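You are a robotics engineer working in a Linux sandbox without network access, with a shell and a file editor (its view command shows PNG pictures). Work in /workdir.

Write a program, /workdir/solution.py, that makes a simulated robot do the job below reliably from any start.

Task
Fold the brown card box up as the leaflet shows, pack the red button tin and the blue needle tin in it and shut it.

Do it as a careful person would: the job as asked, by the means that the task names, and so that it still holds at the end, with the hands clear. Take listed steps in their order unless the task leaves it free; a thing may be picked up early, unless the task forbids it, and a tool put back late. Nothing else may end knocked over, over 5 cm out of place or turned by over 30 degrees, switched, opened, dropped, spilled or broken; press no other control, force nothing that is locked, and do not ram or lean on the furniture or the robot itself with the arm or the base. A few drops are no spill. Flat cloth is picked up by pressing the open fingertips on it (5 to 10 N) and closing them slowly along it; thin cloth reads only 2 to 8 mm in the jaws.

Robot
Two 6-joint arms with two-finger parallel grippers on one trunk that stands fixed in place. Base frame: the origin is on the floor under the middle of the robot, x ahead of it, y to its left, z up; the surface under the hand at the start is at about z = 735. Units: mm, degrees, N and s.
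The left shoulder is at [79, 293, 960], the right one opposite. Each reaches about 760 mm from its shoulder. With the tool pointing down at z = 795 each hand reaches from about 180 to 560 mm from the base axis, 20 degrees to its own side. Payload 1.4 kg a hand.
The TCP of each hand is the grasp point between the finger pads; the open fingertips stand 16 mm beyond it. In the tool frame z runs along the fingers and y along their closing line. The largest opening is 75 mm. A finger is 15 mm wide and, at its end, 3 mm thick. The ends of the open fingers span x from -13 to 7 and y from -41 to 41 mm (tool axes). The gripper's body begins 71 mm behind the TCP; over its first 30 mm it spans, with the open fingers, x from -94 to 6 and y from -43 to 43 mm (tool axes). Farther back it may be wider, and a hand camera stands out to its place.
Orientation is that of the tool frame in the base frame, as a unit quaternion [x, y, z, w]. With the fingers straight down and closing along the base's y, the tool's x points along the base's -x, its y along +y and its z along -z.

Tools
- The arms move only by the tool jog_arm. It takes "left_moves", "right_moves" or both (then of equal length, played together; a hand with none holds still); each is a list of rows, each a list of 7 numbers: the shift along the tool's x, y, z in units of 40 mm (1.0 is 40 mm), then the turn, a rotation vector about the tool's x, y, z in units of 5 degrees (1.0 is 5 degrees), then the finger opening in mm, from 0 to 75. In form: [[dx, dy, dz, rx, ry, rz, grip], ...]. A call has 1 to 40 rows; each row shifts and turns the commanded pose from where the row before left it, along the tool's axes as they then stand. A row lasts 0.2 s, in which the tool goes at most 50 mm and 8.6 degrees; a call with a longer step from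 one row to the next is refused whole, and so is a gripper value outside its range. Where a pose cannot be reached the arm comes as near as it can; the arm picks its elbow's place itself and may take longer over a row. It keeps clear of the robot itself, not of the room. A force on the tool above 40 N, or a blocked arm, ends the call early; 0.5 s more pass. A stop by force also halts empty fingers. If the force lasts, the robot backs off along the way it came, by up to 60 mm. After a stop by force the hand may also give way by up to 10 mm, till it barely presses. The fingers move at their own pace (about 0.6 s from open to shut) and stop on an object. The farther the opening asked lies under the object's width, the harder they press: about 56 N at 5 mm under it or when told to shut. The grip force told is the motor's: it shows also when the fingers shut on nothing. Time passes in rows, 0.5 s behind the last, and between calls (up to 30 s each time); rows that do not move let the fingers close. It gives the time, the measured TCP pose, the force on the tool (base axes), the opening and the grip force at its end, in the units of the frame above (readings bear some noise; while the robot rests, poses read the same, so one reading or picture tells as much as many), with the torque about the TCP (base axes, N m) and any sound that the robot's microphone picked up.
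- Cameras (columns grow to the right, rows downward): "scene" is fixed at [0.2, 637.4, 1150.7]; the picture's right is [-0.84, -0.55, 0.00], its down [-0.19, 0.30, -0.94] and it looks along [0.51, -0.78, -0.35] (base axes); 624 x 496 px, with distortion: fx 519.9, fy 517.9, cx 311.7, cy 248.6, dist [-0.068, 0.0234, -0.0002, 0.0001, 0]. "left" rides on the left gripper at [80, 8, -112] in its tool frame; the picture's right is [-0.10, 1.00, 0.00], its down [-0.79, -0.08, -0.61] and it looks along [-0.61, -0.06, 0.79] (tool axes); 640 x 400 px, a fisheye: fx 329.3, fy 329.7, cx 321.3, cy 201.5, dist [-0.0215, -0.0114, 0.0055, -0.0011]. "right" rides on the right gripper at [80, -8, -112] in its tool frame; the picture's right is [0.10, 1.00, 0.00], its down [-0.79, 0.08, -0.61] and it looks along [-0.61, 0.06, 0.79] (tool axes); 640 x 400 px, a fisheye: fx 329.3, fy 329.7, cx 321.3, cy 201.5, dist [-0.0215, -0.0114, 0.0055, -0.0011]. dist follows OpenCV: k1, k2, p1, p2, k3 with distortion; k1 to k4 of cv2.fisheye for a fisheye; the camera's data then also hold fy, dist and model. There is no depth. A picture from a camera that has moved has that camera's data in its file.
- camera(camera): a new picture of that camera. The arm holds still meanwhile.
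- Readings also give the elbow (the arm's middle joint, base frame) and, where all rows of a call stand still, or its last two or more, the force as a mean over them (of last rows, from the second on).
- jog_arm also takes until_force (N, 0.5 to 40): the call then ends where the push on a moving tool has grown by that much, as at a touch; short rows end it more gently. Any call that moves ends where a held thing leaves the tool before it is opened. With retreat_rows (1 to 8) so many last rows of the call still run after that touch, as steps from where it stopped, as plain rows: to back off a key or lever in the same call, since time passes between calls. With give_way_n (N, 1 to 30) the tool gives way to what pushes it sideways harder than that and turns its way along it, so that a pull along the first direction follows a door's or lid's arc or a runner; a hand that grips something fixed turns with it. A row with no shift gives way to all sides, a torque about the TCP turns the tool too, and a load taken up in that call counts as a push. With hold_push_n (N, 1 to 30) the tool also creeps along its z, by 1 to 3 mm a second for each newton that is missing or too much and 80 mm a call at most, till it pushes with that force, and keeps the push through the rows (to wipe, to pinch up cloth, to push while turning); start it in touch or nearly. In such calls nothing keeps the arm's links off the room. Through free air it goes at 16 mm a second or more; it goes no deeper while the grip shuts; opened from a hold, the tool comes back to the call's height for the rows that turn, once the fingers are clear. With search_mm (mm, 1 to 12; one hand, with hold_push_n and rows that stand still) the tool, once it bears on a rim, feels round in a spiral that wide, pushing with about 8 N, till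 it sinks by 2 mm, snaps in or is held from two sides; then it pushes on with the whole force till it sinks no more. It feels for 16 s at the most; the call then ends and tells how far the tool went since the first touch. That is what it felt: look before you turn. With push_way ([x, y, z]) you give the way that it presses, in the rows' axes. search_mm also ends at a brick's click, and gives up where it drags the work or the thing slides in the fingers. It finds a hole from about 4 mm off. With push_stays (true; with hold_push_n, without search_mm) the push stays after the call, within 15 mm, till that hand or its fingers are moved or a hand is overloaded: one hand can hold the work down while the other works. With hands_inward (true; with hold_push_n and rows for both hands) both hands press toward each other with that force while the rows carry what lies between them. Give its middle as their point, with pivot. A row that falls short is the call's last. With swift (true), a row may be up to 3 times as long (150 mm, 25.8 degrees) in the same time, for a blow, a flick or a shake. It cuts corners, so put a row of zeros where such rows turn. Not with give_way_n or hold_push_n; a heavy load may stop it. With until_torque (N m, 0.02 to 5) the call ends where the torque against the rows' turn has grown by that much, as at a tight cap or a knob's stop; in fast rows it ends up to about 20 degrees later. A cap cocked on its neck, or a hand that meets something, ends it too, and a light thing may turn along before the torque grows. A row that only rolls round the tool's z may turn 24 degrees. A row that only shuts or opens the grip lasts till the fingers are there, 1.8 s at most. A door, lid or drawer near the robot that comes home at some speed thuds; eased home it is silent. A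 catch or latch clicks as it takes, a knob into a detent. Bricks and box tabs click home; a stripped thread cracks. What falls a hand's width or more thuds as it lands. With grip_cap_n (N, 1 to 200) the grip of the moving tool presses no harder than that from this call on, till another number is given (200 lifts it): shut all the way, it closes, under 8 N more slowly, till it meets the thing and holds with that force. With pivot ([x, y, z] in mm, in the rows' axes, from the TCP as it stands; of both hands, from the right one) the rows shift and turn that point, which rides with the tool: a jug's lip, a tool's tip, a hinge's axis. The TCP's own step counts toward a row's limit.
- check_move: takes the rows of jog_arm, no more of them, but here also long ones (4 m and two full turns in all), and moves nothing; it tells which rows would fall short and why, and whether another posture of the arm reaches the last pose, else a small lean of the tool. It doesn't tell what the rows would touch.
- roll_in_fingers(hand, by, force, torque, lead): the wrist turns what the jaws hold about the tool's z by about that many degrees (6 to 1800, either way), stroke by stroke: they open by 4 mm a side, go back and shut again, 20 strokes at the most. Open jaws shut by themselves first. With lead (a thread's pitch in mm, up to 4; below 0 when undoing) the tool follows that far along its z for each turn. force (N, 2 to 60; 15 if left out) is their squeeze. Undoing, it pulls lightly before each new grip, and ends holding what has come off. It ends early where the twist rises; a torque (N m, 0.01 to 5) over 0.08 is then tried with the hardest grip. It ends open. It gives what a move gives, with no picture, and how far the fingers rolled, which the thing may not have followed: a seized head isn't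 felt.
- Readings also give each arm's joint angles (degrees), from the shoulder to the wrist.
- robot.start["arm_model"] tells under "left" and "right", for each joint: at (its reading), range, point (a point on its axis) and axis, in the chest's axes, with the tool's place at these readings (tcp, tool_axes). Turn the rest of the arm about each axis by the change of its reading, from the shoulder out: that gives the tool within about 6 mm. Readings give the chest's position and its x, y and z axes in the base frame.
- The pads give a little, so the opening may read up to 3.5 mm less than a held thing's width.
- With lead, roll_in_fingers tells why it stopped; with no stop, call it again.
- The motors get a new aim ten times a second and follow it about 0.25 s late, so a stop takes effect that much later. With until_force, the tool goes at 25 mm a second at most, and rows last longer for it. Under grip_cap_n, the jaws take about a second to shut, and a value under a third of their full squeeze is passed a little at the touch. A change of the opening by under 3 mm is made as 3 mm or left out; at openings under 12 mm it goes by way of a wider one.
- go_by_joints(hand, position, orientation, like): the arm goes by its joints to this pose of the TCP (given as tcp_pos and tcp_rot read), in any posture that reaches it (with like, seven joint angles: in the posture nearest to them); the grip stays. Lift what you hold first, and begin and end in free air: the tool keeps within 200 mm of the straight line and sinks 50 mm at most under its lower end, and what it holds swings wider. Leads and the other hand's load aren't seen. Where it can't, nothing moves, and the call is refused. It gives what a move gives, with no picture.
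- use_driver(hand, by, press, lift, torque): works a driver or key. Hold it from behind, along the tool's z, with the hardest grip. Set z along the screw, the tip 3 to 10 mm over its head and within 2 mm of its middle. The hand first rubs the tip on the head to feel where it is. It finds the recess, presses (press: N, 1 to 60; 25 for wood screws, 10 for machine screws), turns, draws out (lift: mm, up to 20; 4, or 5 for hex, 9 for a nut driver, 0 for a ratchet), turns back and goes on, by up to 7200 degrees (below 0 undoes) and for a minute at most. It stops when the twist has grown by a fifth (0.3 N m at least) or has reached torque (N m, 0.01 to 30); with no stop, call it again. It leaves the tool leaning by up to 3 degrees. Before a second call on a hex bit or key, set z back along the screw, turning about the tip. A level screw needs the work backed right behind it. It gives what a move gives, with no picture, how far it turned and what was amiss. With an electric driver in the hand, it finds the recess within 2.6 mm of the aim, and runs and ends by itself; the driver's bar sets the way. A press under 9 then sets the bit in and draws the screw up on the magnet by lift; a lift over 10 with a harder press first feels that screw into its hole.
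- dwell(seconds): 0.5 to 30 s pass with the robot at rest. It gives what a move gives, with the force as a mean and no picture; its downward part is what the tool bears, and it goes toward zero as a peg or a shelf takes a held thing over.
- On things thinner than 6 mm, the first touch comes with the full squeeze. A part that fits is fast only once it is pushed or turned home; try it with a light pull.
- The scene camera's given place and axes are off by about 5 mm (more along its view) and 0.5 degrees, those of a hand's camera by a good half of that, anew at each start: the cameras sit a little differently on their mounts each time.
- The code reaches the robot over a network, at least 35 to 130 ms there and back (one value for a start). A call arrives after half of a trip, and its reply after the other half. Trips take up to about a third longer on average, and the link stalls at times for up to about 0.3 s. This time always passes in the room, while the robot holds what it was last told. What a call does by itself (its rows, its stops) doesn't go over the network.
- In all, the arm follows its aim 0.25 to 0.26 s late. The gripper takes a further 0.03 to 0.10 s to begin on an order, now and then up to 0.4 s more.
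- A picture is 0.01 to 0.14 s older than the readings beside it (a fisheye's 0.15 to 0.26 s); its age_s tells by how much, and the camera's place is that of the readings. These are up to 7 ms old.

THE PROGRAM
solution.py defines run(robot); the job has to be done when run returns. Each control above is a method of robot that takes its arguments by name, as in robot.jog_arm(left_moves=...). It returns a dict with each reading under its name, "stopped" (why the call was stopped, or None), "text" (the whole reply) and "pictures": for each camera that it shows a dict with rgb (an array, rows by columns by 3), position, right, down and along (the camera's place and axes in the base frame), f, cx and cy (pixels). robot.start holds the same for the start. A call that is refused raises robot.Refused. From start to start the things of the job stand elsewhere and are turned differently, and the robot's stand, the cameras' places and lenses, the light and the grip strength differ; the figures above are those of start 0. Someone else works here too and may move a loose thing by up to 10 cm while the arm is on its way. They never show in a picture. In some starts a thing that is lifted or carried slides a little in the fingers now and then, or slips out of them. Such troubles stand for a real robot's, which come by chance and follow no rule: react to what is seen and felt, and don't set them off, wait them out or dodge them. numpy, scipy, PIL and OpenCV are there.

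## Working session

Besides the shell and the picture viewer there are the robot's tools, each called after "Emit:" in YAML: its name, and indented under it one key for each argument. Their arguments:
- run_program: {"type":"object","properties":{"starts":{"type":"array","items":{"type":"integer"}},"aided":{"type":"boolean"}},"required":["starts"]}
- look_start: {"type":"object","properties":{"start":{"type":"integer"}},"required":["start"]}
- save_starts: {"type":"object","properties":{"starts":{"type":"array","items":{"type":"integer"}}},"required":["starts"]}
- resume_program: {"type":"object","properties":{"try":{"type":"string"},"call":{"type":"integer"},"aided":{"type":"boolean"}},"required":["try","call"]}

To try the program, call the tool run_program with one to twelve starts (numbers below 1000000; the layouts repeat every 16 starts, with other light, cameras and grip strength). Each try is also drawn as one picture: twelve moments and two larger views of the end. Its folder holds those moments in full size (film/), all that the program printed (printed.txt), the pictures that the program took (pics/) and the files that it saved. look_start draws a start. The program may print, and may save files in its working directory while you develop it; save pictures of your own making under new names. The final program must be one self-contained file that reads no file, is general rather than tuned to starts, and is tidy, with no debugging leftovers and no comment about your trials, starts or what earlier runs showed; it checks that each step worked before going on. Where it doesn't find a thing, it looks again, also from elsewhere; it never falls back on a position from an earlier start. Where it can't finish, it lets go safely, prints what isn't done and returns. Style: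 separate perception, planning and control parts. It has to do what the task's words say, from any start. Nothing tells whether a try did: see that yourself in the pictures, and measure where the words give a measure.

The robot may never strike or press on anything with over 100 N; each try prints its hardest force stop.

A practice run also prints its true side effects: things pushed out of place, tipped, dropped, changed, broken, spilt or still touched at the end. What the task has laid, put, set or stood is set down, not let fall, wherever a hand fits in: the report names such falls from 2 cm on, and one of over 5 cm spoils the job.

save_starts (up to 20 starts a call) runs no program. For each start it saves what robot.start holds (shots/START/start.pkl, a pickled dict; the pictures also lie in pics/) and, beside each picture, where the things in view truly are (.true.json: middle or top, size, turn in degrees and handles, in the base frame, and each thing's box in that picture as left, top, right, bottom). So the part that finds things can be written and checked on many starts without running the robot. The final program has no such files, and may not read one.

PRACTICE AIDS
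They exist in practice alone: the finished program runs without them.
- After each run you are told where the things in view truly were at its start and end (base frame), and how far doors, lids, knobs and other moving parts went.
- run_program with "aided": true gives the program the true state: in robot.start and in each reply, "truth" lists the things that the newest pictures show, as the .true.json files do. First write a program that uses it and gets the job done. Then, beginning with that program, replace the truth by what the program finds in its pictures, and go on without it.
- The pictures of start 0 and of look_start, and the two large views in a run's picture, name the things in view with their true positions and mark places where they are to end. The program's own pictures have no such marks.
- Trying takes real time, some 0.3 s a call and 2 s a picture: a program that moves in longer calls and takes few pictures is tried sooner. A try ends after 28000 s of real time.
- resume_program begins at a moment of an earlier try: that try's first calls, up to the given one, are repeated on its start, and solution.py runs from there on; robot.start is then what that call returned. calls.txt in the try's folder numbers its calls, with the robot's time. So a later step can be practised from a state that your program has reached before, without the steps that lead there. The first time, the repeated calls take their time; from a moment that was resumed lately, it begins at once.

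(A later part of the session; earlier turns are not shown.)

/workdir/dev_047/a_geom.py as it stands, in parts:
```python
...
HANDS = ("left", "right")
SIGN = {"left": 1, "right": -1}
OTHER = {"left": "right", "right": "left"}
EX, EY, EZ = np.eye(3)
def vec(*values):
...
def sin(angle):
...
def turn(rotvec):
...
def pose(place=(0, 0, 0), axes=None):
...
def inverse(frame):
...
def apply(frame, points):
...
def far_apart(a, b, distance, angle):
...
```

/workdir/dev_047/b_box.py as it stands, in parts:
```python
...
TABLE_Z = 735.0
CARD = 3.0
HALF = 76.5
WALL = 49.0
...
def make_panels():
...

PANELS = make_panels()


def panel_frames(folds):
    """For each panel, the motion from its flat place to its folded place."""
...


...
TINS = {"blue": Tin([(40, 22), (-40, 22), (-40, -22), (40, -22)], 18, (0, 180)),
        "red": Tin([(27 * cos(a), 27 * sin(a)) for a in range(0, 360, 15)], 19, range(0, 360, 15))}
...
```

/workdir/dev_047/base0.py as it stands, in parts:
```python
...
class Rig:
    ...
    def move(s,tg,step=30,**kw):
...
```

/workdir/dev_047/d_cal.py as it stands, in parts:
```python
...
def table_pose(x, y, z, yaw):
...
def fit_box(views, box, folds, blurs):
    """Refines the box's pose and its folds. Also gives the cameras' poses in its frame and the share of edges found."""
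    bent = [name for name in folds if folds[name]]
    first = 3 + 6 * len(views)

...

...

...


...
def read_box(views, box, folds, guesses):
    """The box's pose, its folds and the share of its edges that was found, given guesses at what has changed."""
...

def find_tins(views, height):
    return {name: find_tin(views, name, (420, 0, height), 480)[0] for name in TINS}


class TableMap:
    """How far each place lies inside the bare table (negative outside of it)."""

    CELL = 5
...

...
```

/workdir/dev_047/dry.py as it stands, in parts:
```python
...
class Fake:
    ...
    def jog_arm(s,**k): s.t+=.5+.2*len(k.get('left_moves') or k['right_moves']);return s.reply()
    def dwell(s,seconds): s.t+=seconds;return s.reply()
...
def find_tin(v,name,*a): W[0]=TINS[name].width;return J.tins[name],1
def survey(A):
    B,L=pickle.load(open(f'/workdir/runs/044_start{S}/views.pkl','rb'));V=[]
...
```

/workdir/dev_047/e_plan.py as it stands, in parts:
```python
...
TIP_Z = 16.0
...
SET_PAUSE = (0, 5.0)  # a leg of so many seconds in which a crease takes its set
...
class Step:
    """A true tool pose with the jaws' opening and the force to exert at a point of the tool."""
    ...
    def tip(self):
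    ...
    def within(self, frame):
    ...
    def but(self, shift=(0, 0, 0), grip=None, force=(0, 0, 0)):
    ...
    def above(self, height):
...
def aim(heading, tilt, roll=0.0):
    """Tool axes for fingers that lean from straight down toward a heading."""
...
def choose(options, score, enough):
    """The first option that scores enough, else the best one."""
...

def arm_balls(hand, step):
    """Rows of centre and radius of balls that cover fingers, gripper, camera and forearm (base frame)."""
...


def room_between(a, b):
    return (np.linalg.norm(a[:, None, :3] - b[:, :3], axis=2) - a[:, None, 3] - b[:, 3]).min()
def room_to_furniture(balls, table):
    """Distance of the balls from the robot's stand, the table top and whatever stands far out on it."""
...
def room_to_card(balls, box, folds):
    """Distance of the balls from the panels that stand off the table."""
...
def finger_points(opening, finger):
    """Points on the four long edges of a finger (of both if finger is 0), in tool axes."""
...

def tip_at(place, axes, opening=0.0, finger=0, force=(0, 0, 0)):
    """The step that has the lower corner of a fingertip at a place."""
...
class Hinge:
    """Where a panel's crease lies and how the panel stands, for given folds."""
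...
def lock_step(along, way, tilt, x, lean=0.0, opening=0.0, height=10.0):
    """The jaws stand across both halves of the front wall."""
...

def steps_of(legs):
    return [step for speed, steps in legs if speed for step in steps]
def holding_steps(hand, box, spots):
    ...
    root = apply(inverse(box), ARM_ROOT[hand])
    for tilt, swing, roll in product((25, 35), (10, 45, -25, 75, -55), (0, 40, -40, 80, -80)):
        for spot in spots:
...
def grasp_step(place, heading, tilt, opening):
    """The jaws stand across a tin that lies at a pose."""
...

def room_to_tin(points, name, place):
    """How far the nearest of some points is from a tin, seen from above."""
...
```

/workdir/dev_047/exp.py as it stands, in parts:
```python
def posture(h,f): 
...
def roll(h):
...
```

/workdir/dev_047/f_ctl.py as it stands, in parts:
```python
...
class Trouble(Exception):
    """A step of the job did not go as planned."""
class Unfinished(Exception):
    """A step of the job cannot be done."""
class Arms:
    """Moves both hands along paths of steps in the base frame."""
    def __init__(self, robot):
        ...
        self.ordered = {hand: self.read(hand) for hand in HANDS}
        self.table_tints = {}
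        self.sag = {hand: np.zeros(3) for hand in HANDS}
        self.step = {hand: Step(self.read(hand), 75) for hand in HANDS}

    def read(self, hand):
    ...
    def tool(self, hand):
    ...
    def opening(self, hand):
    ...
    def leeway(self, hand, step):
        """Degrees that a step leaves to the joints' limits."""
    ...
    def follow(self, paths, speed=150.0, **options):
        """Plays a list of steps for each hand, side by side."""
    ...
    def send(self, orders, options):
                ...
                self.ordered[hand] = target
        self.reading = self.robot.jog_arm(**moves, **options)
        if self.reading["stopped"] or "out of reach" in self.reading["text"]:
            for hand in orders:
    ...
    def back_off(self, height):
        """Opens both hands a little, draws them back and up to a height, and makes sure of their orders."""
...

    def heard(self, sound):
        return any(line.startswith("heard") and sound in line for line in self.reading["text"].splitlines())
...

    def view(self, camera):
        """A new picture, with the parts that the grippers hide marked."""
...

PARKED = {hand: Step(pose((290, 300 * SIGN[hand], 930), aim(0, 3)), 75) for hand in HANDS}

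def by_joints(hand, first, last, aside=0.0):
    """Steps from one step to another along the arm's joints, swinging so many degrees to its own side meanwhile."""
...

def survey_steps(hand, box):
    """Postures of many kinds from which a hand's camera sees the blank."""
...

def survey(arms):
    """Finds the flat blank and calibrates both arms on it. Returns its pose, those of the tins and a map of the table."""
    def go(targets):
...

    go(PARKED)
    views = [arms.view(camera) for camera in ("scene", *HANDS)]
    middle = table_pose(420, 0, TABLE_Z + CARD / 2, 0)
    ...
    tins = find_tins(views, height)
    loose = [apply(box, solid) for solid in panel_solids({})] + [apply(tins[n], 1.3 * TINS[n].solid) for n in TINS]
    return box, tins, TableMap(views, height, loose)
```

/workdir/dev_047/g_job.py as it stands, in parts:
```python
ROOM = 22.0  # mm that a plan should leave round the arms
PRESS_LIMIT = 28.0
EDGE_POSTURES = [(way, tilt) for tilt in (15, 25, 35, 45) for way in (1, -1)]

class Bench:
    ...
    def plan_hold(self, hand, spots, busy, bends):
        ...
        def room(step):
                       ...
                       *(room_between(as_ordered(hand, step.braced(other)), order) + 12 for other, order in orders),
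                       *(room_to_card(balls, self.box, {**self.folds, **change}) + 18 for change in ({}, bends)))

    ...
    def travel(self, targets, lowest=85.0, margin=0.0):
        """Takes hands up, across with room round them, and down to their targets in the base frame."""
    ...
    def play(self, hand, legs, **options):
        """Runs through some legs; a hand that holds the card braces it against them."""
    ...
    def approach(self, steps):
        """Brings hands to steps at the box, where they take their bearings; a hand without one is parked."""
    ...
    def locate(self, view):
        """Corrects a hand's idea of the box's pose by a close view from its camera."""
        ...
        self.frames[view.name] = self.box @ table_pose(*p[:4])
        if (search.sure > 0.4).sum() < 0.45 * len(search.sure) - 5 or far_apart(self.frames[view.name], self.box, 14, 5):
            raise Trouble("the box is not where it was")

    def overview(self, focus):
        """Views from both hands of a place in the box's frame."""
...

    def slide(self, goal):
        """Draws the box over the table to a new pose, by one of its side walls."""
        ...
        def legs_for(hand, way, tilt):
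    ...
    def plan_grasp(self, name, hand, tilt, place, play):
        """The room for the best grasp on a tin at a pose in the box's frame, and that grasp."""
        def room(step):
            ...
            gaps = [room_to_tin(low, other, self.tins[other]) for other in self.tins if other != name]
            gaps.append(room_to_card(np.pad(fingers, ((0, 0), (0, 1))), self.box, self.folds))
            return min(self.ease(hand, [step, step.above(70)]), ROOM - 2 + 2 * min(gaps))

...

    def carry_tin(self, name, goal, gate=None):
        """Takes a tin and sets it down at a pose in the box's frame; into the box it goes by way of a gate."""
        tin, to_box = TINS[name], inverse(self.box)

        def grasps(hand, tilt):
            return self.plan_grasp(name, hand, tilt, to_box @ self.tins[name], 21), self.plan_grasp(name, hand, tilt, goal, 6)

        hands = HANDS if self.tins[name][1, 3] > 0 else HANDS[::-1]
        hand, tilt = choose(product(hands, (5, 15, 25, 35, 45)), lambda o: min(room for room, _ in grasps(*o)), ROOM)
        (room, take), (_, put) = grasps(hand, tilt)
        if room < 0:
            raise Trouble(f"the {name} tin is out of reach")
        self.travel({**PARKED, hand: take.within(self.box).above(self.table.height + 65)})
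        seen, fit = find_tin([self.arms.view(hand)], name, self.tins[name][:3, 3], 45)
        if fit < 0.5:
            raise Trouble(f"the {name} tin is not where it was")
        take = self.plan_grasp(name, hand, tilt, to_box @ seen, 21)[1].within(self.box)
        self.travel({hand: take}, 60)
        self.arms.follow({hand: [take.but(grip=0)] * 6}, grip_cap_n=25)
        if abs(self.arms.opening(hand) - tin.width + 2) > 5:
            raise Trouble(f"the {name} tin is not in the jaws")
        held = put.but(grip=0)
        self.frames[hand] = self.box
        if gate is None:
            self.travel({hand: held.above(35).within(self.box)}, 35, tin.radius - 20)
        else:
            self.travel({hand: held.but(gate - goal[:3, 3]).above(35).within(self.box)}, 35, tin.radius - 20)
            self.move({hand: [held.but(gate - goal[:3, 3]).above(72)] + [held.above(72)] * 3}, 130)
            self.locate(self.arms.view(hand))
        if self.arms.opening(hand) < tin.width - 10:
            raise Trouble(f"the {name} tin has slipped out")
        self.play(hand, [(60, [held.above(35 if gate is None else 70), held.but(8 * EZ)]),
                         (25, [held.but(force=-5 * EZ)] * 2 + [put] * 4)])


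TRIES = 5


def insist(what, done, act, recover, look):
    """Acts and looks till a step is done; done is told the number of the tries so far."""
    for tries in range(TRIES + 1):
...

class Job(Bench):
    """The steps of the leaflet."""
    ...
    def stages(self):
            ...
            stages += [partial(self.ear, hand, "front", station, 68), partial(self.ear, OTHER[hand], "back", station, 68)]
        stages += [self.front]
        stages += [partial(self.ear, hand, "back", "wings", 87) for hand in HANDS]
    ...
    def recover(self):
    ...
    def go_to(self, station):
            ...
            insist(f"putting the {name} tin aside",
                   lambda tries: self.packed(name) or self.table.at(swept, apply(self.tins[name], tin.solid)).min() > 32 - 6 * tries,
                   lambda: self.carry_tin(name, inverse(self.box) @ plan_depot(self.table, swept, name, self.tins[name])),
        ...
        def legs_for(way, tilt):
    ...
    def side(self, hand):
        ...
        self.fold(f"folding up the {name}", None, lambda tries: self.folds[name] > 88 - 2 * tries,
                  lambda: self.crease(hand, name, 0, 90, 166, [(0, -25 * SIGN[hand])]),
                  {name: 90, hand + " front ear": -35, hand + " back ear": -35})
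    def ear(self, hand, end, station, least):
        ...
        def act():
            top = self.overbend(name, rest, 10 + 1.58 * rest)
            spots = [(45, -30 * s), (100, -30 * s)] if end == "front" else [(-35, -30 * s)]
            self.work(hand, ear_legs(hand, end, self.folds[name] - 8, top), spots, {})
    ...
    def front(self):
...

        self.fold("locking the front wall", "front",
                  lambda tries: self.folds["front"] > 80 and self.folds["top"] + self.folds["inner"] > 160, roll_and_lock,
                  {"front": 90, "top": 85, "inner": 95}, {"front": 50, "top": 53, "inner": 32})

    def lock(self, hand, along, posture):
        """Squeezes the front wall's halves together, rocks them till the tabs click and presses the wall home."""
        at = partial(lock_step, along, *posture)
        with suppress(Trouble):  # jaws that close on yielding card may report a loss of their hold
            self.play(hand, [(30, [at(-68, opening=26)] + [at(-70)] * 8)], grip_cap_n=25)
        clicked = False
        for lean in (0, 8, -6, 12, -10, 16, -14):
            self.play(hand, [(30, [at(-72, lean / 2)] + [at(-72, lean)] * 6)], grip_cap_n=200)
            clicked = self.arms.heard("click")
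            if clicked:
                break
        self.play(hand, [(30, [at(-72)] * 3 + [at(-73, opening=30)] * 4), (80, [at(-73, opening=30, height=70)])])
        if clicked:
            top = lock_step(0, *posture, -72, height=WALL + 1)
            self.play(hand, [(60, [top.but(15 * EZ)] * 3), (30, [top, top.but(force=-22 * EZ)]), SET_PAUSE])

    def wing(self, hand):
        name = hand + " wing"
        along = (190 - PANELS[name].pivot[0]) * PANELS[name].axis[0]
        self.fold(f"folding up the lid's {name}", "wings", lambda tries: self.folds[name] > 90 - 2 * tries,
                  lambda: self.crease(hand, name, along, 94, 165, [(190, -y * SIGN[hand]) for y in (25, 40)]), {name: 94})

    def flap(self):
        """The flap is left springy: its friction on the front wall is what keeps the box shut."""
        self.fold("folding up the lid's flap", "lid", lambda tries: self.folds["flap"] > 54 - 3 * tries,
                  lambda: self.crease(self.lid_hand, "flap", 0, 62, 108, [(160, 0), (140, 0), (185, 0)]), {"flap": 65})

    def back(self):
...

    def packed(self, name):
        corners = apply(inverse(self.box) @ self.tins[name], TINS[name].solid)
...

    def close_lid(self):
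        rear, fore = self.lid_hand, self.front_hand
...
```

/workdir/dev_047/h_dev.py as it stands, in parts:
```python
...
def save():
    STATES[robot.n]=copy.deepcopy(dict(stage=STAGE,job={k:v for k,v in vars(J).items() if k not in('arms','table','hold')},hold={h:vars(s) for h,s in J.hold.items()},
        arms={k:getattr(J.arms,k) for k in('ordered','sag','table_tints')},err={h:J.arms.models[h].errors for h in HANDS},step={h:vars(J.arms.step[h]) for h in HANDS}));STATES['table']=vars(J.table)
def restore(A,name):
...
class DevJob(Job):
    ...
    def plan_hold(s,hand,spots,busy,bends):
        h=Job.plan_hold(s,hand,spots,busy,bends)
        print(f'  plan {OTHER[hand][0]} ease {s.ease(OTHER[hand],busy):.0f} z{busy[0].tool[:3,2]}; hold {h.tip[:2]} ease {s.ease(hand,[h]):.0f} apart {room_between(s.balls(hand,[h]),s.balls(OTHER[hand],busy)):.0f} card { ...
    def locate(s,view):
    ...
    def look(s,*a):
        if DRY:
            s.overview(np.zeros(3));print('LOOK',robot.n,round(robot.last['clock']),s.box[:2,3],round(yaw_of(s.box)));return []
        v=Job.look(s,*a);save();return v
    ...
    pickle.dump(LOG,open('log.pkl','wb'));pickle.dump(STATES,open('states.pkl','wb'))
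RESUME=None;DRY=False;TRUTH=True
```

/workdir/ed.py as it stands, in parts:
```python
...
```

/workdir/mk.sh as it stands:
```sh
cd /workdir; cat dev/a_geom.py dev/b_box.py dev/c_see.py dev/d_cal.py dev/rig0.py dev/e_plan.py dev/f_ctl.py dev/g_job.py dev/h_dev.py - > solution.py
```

```bash
cd /workdir && python3 - <<'E'
exec(open('/workdir/ed.py').read())
# model
sub('b','''def panel_frames(folds):''','''LOCKED = {"front": 90, "top": 85, "inner": 95,
          **{f"{hand} {name}": 90 for hand in HANDS for name in ("side", "front ear")}}


def is_locked(folds):
    """The rolled-over front wall holds the front ears and the sides."""
    return folds["front"] > 80 and folds["top"] + folds["inner"] > 160


def is_shut(folds, gape):
    return folds["back"] > 80 and folds["back"] + folds["lid"] > 180 - gape


def panel_frames(folds):''')
sub('b','''PANELS = make_panels()


LOCKED''','''PANELS = make_panels()
LOCKED''')
sub('d','''    bent = [name for name in folds if folds[name]]
''','''    fast = LOCKED if is_locked(folds) else {}
    folds = {**folds, **fast}
    bent = [name for name in folds if folds[name] and name not in fast]
''')
between('d','def find_tins(','\n\nclass TableMap','''def find_tins(views, height):
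    """The poses of those tins that the views show."""
    found = {name: find_tin(views, name, (420, 0, height), 480) for name in TINS}
    return {name: place for name, (place, fit) in found.items() if fit > 0.6}
''')
# planning
sub('e','''def tip_at(''','''def finger_room(step, folds):
    """Distance of the fingers from the panels that stand off the table."""
    return room_to_card(as_balls(apply(step.tool, finger_points(step.grip, 0)[::3])), np.eye(4), folds)


def tip_at(''')
sub('e','''def room_between(''','''def as_balls(points):
    return np.pad(points, ((0, 0), (0, 1)))


def room_between(''')
sub('e','''def steps_of(legs):''','''def press_legs(step, force):
    """Legs that press something home from above."""
    return [(120, [step.but(18 * EZ)]), (30, [step, step.but(force=-force * EZ)]), SET_PAUSE, (30, [step.but(8 * EZ)])]


def seat_legs(heading, tilt):
    """Each fingertip lies across the front wall's top, over one of its tabs."""
    return press_legs(Step(pose((-70.5, 0, WALL + CARD / 2), aim(heading, tilt)) @ pose((-1, 0, -TIP_Z)), 75), 22)


def home_legs(way, tilt):
    """One finger presses the lid down till the other meets the front wall's top."""
    return press_legs(lock_step(0, way, tilt, -60, opening=24, height=WALL + CARD / 2), 10)


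def steps_of(legs):''')
sub('e','''def room_to_tin(''','''def haul_steps(hand, first, last, detour):
    """A level way from one step to another (base frame) that bulges by a detour."""
    steps = by_joints(hand, first, last)
    bulges = np.sqrt(np.abs(sin(np.linspace(0, 180, len(steps) + 1)[1:])))
    return [step.but(bulge * detour + (last.tip[2] - step.tip[2]) * EZ) for step, bulge in zip(steps, bulges)]


def room_to_tin(''')
s=open('dev/f_ctl.py').read();i=s.index('PARKED = ');j=s.index('def survey(arms)');moved=s[i:j];open('dev/f_ctl.py','w').write(s[:i]+s[j:])
sub('e','def arm_balls(',moved+'def arm_balls(')
# control
sub('f','''        self.table_tints = {}
''','''        self.table_tints = {}
        self.clicks = 0
''')
sub('f','''        self.reading = self.robot.jog_arm(**moves, **options)
''','''        self.note(self.robot.jog_arm(**moves, **options))
''')
between('f','    def heard(','    def view(','''    def note(self, reading):
        self.reading = reading
        self.clicks += sum(line.count("click") for line in reading["text"].splitlines() if line.startswith("heard"))

    def wait(self, seconds):
        self.note(self.robot.dwell(seconds=seconds))

''')
sub('f','''    loose = [''','''    if len(tins) < len(TINS):
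        raise Trouble("a tin is not to be seen")
    loose = [''')
sub('g','''                       *(room_to_card(balls, self.box, {**self.folds, **change}) + 18 for change in ({}, bends)))''',
'''                       *(min(room_to_card(balls, self.box, folds) + 18, finger_room(step, folds) + 10)
                         for folds in (self.folds, {**self.folds, **bends})))''')
sub('g','< 0.45 * len(search.sure) - 5','< 0.4 * len(search.sure)')
between('g','    def overview(','    def slide(','''    def overview(self, focus, shift):
        """Views from both hands of a place in the box's frame."""
        def lookout(hand):
            def room(step):
                return min(self.ease(hand, [step.within(inverse(self.box))]),
                           room_to_card(arm_balls(hand, step), self.box, self.folds))

            middle = apply(self.box, focus * (1, 1, 0)) + shift
            stands = product((180, 240), (140, 200), ((-70, 0), (-90, 15), (-30, 0)))
            return choose((Step(pose(middle + (x, SIGN[hand] * y, z), aim(0, tilt)), 0) for z, y, (x, tilt) in stands),
                          room, ROOM)

        self.travel({hand: lookout(hand) for hand in HANDS})
        return [self.arms.view(hand) for hand in HANDS]

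    def look(self, guesses=({},)):
        """Reads the box's pose and folds anew. The guesses tell how panels may have come to stand."""
        focus = np.mean([np.zeros(3)] + [Hinge(name, self.folds).pivot for name in list(guesses[0])[-1:]], 0)
        readings = []
        for shift in LOOKOUT_SHIFTS:
            views = self.overview(focus, shift)
            readings.append(read_box(views, self.box, self.folds, guesses))
            if readings[-1][2] > 0.55:
                break
        box, folds, share = max(readings, key=lambda reading: reading[2])
        if share < 0.35:
            raise Trouble("the box is not to be seen")
        self.box, self.folds = box, folds
        self.tins.update(find_tins(views, self.table.height))
        return views

    def look_for_tins(self):
        views = self.look()
        for shift in LOOKOUT_SHIFTS:
            self.travel({hand: step.but(2 * shift * (1, 1, 0)) for hand, step in PARKED.items()})
            tins = find_tins(views + [self.arms.view(camera) for camera in ("scene", *HANDS)], self.table.height)
            if len(tins) == len(TINS):
                self.tins = tins
                return
        raise Trouble("a tin is not to be seen")

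''')
sub('g','EDGE_POSTURES = ','''CARRY_HEIGHT = 32.0
LOOKOUT_SHIFTS = vec((0, 0, 0), (50, 30, 20), (20, -40, 30))
EDGE_POSTURES = ''')
sub('g','''            gaps.append(room_to_card(np.pad(fingers, ((0, 0), (0, 1))), self.box, self.folds))
''','''            gaps.append(finger_room(step, self.folds))
''')
between('g','    def carry_tin(','class Job(','''    def carry_tin(self, name, goal, gate=None):
        """Takes a tin and sets it down at a pose in the box's frame; over a wall it goes from a gate beside it."""
        def grasps(hand, tilt):
            return (self.plan_grasp(name, hand, tilt, inverse(self.box) @ self.tins[name], 21),
                    self.plan_grasp(name, hand, tilt, goal, 6))

        hands = HANDS if self.tins[name][1, 3] > 0 else HANDS[::-1]
        hand, tilt = choose(product(hands, (5, 15, 25, 35, 45)), lambda o: min(room for room, _ in grasps(*o)), ROOM)
        (room, take), (_, put) = grasps(hand, tilt)
        if room < 0:
            raise Trouble(f"the {name} tin is out of reach")
        self.travel({**PARKED, hand: take.within(self.box).above(self.table.height + 65)})
        self.take_tin(name, hand, tilt)
        held, self.frames[hand] = put.but(grip=0), self.box
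        try:
            if gate is None:
                self.haul(name, hand, held.above(CARRY_HEIGHT))
                way = []
            else:
                waiting = held.but(gate - goal[:3, 3])
                self.haul(name, hand, waiting.above(CARRY_HEIGHT))
                self.locate(self.arms.view(OTHER[hand]))
                way = [waiting.above(72)] * 2 + [held.above(72)] * 3
            if not self.holds(hand, name):
                raise Trouble(f"the {name} tin has slipped out")
            self.move({hand: way + [held.above(CARRY_HEIGHT), held.but(14 * EZ), held.but(8 * EZ)]}, 130)
            self.move({hand: [held.but(force=-5 * EZ)] * 2 + [put] * 4}, 25)
        except Trouble:
            if self.holds(hand, name):
                self.put_down(hand)
            raise

    def holds(self, hand, name):
        return abs(self.arms.opening(hand) - TINS[name].width + 2) < 5

    def take_tin(self, name, hand, tilt):
        """The hand, which is over the tin, looks at it and grips it."""
        seen, fit = find_tin([self.arms.view(hand)], name, self.tins[name][:3, 3], 45)
        if fit < 0.55:
            raise Trouble(f"the {name} tin is not where it was")
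        take = self.plan_grasp(name, hand, tilt, inverse(self.box) @ seen, 21)[1].within(self.box)
        self.travel({hand: take}, 60)
        self.arms.follow({hand: [take.but(grip=0)] * 6}, grip_cap_n=25)
        if not self.holds(hand, name):
            raise Trouble(f"the {name} tin is not in the jaws")

    def haul(self, name, hand, target):
        """Carries a tin round the box to a step, low over the table wherever there is a way."""
        last = target.within(self.box)
        first = self.arms.step[hand].above(last.tip[2])
        tin = apply(inverse(grasp_step(np.eye(4), 0, 5, 0).tool), TINS[name].solid)
        other = arm_balls(OTHER[hand], self.arms.step[OTHER[hand]])

        def room_at(step):
            balls = arm_balls(hand, step.but(grip=TINS[name].width))
            return min(room_to_card(np.vstack([balls, as_balls(apply(step.tool, tin))]), self.box, self.folds) + 10,
                       room_between(balls, other), room_to_furniture(balls, self.table) + 10,
                       self.table.room(step.tip[None])[0], 12 * self.arms.leeway(hand, step))

        def room(steps):
            return min(map(room_at, steps[:-1]))

        detours = [np.zeros(3)]
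        if far_apart(first.tool, last.tool, 110, 360):
            detours += [turn(angle * EZ) @ (size, 0, rise)
                        for rise, size, angle in product((0, 120), (40, 80, 120), range(0, 360, 45))]
        steps = choose((haul_steps(hand, first, last, detour) for detour in detours), room, ROOM)
        self.arms.follow({hand: [first] * 2 + steps + [last] * 2}, 150)

    def put_down(self, hand):
        """Lowers what a hand holds till it bears on something."""
        step = self.arms.step[hand]
        with suppress(Trouble):
            self.arms.follow({hand: [step.but((self.table.height + 3 - step.tip[2]) * EZ)]}, 25, until_force=12)


TRIES = 6


def went_well(what, act, recover):
    try:
        act()
    except Trouble as trouble:
        print(f"{what}: {trouble}")
        recover()
        return False
    return True


def insist(what, done, act, recover, look):
    """Acts and looks till a step is done; done is told the number of the tries so far."""
    for tries in range(TRIES):
        if done(tries):
            return
        went_well(what, act, recover)
        if not any(went_well(what, look, recover) for _ in range(2)):
            raise Unfinished(what)
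    if not done(TRIES):
        raise Unfinished(what)


''')
between('g','''        self.fold("locking the front wall"''','    def wing(','''        self.fold("locking the front wall", "front",
                  lambda tries: is_locked(self.folds) and (self.arms.clicks >= 2 or tries > 2), roll_and_lock,
                  {"front": 90, "top": 85, "inner": 95}, {"front": 50, "top": 53, "inner": 32})

    def lock(self, hand, along, posture):
        """Squeezes the front wall's halves together and rocks them till both tabs have clicked."""
        at = partial(lock_step, along, *posture)
        with suppress(Trouble):  # jaws that close on yielding card may report a loss of their hold
            self.play(hand, [(30, [at(-68, opening=26)] + [at(-70)] * 8)], grip_cap_n=25)
        for lean in (0, 8, -6, 12, -10, 16, -14):
            if self.arms.clicks < 2:
                self.play(hand, [(30, [at(-72, lean / 2)] + [at(-72, lean)] * 6)], grip_cap_n=200)
        self.play(hand, [(30, [at(-72)] * 3 + [at(-73, opening=30)] * 4), (80, [at(-73, opening=30, height=70)])])

    def press(self, what, done, legs_for, postures, expected):
        """Presses a part of the box home, at least once."""
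        pressed = []

        def act():
            hand = self.front_hand
            legs = legs_for(*self.posture(hand, legs_for, postures))
            self.approach({hand: legs[0][1][0]})
            self.play(hand, legs[1:])
            pressed.append(what)

        self.fold(what, None, lambda tries: pressed and done(self.folds), act, expected)

    def seat(self):
        self.press("pressing the front wall home", is_locked, seat_legs, list(product((0, 180), (0, 6, 15))), {})

''')
sub('g','stages += [self.front]','stages += [self.front, self.seat]')
between('g','    def packed(','    def close_lid(','''    def inside(self, name, margin=0.0):
        corners = apply(inverse(self.box) @ self.tins[name], TINS[name].solid)
        return np.abs(corners[:, :2]).max() < HALF + 5 - margin

    def pack(self, name):
        s = SIGN[self.lid_hand]
        spots = {"blue": [(0, 29 * s, 0), (0, -29 * s, 0), (22, 0, 90), (-20, 0, 90)],
                 "red": [(x, -s * y, 0) for y in (33, -33, 0) for x in (0, 33, -28)]}[name]
        set_down = []

        def room(place):
            corners = apply(self.box @ place, TINS[name].solid)
            rim = np.linspace(corners, np.roll(corners, 1, 0), 5).reshape(-1, 3)
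            return min(room_to_tin(rim, other, self.tins[other]) for other in TINS if other != name)

        def act():
            source = apply(inverse(self.box), self.tins[name][:3, 3])
            gate = min((vec(-15, 135 * s, 0), vec(-140, 0, 0)), key=lambda place: np.linalg.norm(place - source))
            goal = choose((table_pose(x, y, CARD / 2, yaw) for x, y, yaw in spots), room, 8)
            self.carry_tin(name, goal, None if self.inside(name) else gate)
            set_down.append(name)

        insist(f"packing the {name} tin", lambda tries: (set_down or tries > 3) and self.inside(name, 14 - tries),
               act, self.recover, self.look_for_tins)

    def shut(self):
        shut = {"back": 88, "lid": 92}
        self.fold("shutting the box", "lid", lambda tries: is_shut(self.folds, 12), self.close_lid,
                  {**shut, "flap": 88}, {"back": 54, "lid": 50, "flap": 65})
        self.folds["flap"] = 88
        self.press("pressing the lid home", partial(is_shut, gape=5), home_legs, EDGE_POSTURES, shut)

''')
sub('g','self.packed(name) or','self.inside(name) or')
sub('h',"'table_tints')}","'table_tints','clicks')}")
sub('h',"s.overview(np.zeros(3));","s.overview(np.zeros(3),0);s.arms.clicks+=STAGE>5;")
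sub('h',"TRUTH=True","TRUTH=False")
sub('h',"    def carry_tin(","""    def haul(s,name,hand,t):
        f=s.arms.follow
        def g(p,*a,**k): print('  haul',*[x.tip.round() for x in p[hand][1:-1:2]]);return f(p,*a,**k)
        s.arms.follow=g
        try: Job.haul(s,name,hand,t)
        finally: del s.arms.follow
    def carry_tin(""")
E
sh mk.sh </dev/null; python3 dev/dry.py 3 | grep -v LOOK | cut -c1-170
```

```text
stations right [('first ears', array([380.,   0.]), 30), ('last ears', array([380.,   0.]), -30), ('front', array([450., -20.]), -55), ('wings', array([350., -10.]), 0), 
  carry blue [ 260.  -265.   731.5]
  haul [ 306. -179.  765.] [ 298. -203.  765.] [ 287. -225.  765.] [ 274. -246.  765.] [ 260. -264.  765.]
  carry red [555.  300.  731.5]
  haul [625. 158. 765.] [606. 191. 765.] [588. 226. 765.] [570. 264. 765.] [556. 304. 765.]
  plan l ease 44 z[ 0.3 -0.2 -1. ]; hold [  0. -25.] ease 58 apart 34 card 52
  plan r ease 67 z[ 0.3  0.2 -1. ]; hold [ 0. 25.] ease 19 apart 27 card -1
  CLOSE 51 5 39
  plan r ease 29 z[ 0.1  0.6 -0.8]; hold [45. 30.] ease 38 apart 40 card 19
  plan l ease 31 z[ 0.3 -0.5 -0.8]; hold [-35. -30.] ease 31 apart 27 card 11
  plan l ease 29 z[ 0.1 -0.6 -0.8]; hold [ 45. -30.] ease 38 apart 40 card 19
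  plan r ease 31 z[ 0.3  0.5 -0.8]; hold [-35.  30.] ease 31 apart 27 card 11
  plan l ease 65 z[ 0.2  0.3 -1. ]; hold [50.  0.] ease 39 apart 49 card 14
  plan l ease 63 z[ 0.5  0.3 -0.8]; hold [50.  0.] ease 32 apart 29 card 7
  plan l ease 47 z[ 0.2 -0.5 -0.8]; hold [-35. -30.] ease 28 apart 23 card -5
  plan r ease 47 z[ 0.2  0.5 -0.8]; hold [-35.  30.] ease 28 apart 24 card -4
  plan l ease 41 z[ 0.3 -0.2 -1. ]; hold [190. -40.] ease 58 apart 38 card 47
  plan r ease 48 z[ 0.3  0.2 -1. ]; hold [190.  40.] ease 18 apart 28 card -0
  plan r ease 28 z[-0.2  0.3 -1. ]; hold [140.   0.] ease 24 apart 47 card 12
  plan r ease 64 z[-0.4  0.  -0.9]; hold [-20.   0.] ease 19 apart 28 card 1
  plan r ease 13 z[-0.4  0.7 -0.6]; hold [-20.   0.] ease 30 apart 44 card 4
  carry blue [373.1  39.1 734.5]
  haul [ 260. -264.  765.] [ 292. -206.  765.] [ 306. -136.  765.] [298. -60. 765.] [269.  14. 765.]
  carry red [430.6  62.4 734.5]
  CLOSE 306 126 -4
  haul [556. 304. 765.] [561. 250. 866.] [520. 209. 885.] [453. 186. 866.] [352. 180. 765.]
DONE
real 16 cpu 17
```

```bash
cd /workdir && python3 - <<'E'
exec(open('/workdir/ed.py').read())
sub('g','''        def room(steps):
            return min(map(room_at, steps[:-1]))
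''','''        def room(detour):
            return min(ROOM, *map(room_at, haul_steps(hand, first, last, detour)[:-1])) - 0.18 * detour[2]
''')
sub('g','''        steps = choose((haul_steps(hand, first, last, detour) for detour in detours), room, ROOM)
''','''        steps = haul_steps(hand, first, last, choose(detours, room, ROOM))
''')
sub('h',"""{**s.folds,**bends}):.0f}');return h""","""{**s.folds,**bends}):.0f} fing {min(finger_room(h,s.folds),finger_room(h,{**s.folds,**bends})):.0f} z{h.tool[:3,2]}');return h""")
sub('g','[(0, -25 * SIGN[hand])]','[(0, -y * SIGN[hand]) for y in (25, 12, 0)]')
sub('g','else [(-35, -30 * s)]','else [(-35, -30 * s), (-25, -15 * s), (-10, -25 * s)]')
sub('g','for y in (25, 40)]','for y in (25, 40, 10)]')
sub('e','product((25, 35), (10, 45','product((25, 35, 45), (10, 45')
E
sh mk.sh </dev/null; python3 dev/dry.py 3 | grep -v LOOK | cut -c1-170 | tail -n +6; grep -n CLOSE -B6 dev/dry.py | cut -c1-220
```

```text
  plan l ease 44 z[ 0.3 -0.2 -1. ]; hold [  0. -25.] ease 58 apart 34 card 52 fing 53 z[ 0.3  0.3 -0.9]
  plan r ease 67 z[ 0.3  0.2 -1. ]; hold [ 0. 25.] ease 19 apart 27 card -1 fing 7 z[ 0.6 -0.2 -0.8]
  CLOSE 51 5 39
  plan r ease 29 z[ 0.1  0.6 -0.8]; hold [45. 30.] ease 38 apart 40 card 19 fing 17 z[ 0.1 -0.4 -0.9]
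  plan l ease 31 z[ 0.3 -0.5 -0.8]; hold [-10. -25.] ease 21 apart 32 card 9 fing 11 z[ 0.6 -0.1 -0.8]
  plan l ease 29 z[ 0.1 -0.6 -0.8]; hold [ 45. -30.] ease 38 apart 40 card 19 fing 17 z[ 0.1  0.4 -0.9]
  plan r ease 31 z[ 0.3  0.5 -0.8]; hold [-10.  25.] ease 21 apart 32 card 9 fing 11 z[ 0.6  0.1 -0.8]
  plan l ease 65 z[ 0.2  0.3 -1. ]; hold [50.  0.] ease 39 apart 49 card 14 fing 12 z[-0.   0.4 -0.9]
  plan l ease 63 z[ 0.5  0.3 -0.8]; hold [50.  0.] ease 32 apart 29 card 7 fing 9 z[-0.5  0.2 -0.8]
  plan l ease 47 z[ 0.2 -0.5 -0.8]; hold [-25. -15.] ease 18 apart 28 card -2 fing 3 z[-0.   0.6 -0.8]
  plan r ease 47 z[ 0.2  0.5 -0.8]; hold [-25.  15.] ease 18 apart 27 card -1 fing 2 z[-0.  -0.6 -0.8]
  plan l ease 41 z[ 0.3 -0.2 -1. ]; hold [190. -40.] ease 58 apart 38 card 47 fing 71 z[ 0.3  0.3 -0.9]
  plan r ease 48 z[ 0.3  0.2 -1. ]; hold [190.  25.] ease 17 apart 26 card -4 fing 5 z[ 0.7 -0.1 -0.7]
  plan r ease 28 z[-0.2  0.3 -1. ]; hold [140.   0.] ease 24 apart 47 card 12 fing 15 z[ 0.4  0.1 -0.9]
  plan r ease 64 z[-0.4  0.  -0.9]; hold [-20.   0.] ease 19 apart 28 card 1 fing 1 z[ 0.4 -0.1 -0.9]
  plan r ease 13 z[-0.4  0.7 -0.6]; hold [-20.   0.] ease 30 apart 44 card 4 fing 8 z[ 0.6 -0.1 -0.8]
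  carry blue [373.1  39.1 734.5]
  haul [ 260. -264.  765.] [ 292. -206.  765.] [ 306. -136.  765.] [298. -60. 765.] [269.  14. 765.]
  carry red [430.6  62.4 734.5]
  CLOSE 306 126 -4
  haul [556. 304. 765.] [551. 274. 765.] [509. 238. 765.] [443. 209. 765.] [352. 180. 765.]
DONE
real 28 cpu 29

17-def send(s,orders,o):
18-    for h,p in orders.items():
19-        m=min(p,key=lambda e:joint_margin(h,e[0]))[0]
20-        if joint_margin(h,m)<1: print('  MARGIN',robot.n,h,joints_for(h,m))
21-    P={h:[arm_balls(h,Step(*e)) for e in orders.get(h) or [(s.ordered[h],s.step[h].grip)]*len(p)] for h in HANDS}
22-    r=min(map(room_between,*P.values()));f=min(room_to_furniture(b,J.table) for h in HANDS for b in P[h])
23:    if min(r,f)<8: print('  CLOSE',robot.n,round(r),round(f))
```

```bash
cd /workdir && cat > dev/z_run.py <<'E'


def set_up(arms):
    """Surveys the table; if that fails, it is done again from other places."""
    for shift in LOOKOUT_SHIFTS:
        try:
            return Job(arms, *survey(arms, shift))
        except Trouble as trouble:
            print(f"finding the box and the tins: {trouble}")
            arms.back_off(TABLE_Z + 90)
    raise Unfinished("finding the box and the tins")


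def run(robot):
    arms = Arms(robot)
    try:
        for stage in set_up(arms).stages():
            stage()
    except (Unfinished, robot.Refused) as reason:
        print(f"The box is not packed and shut. Not done: {reason}, and all that comes after it.")
        with suppress(robot.Refused):
            arms.back_off(TABLE_Z + 90)
    else:
        print("The box is folded up, packed and shut.")
E
python3 - <<'E'
exec(open('/workdir/ed.py').read())
sub('f','def survey(arms):','def survey(arms, shift):')
sub('f','    go(PARKED)\n','    go({hand: step.but(shift) for hand, step in PARKED.items()})\n')
sub('f','survey_steps(hand, box):','survey_steps(hand, pose(shift / 2) @ box):')
sub('h','survey(A)','survey(A,np.zeros(3))')
E
cat > fin.sh <<'E'
cd /workdir; cat dev/a_geom.py dev/b_box.py dev/c_see.py dev/d_cal.py dev/e_plan.py dev/f_ctl.py dev/g_job.py dev/z_run.py > solution.py
E
sh mk.sh </dev/null; python3 dev/dry.py 12 | tail -3
```

```text
real 0 cpu 1
```

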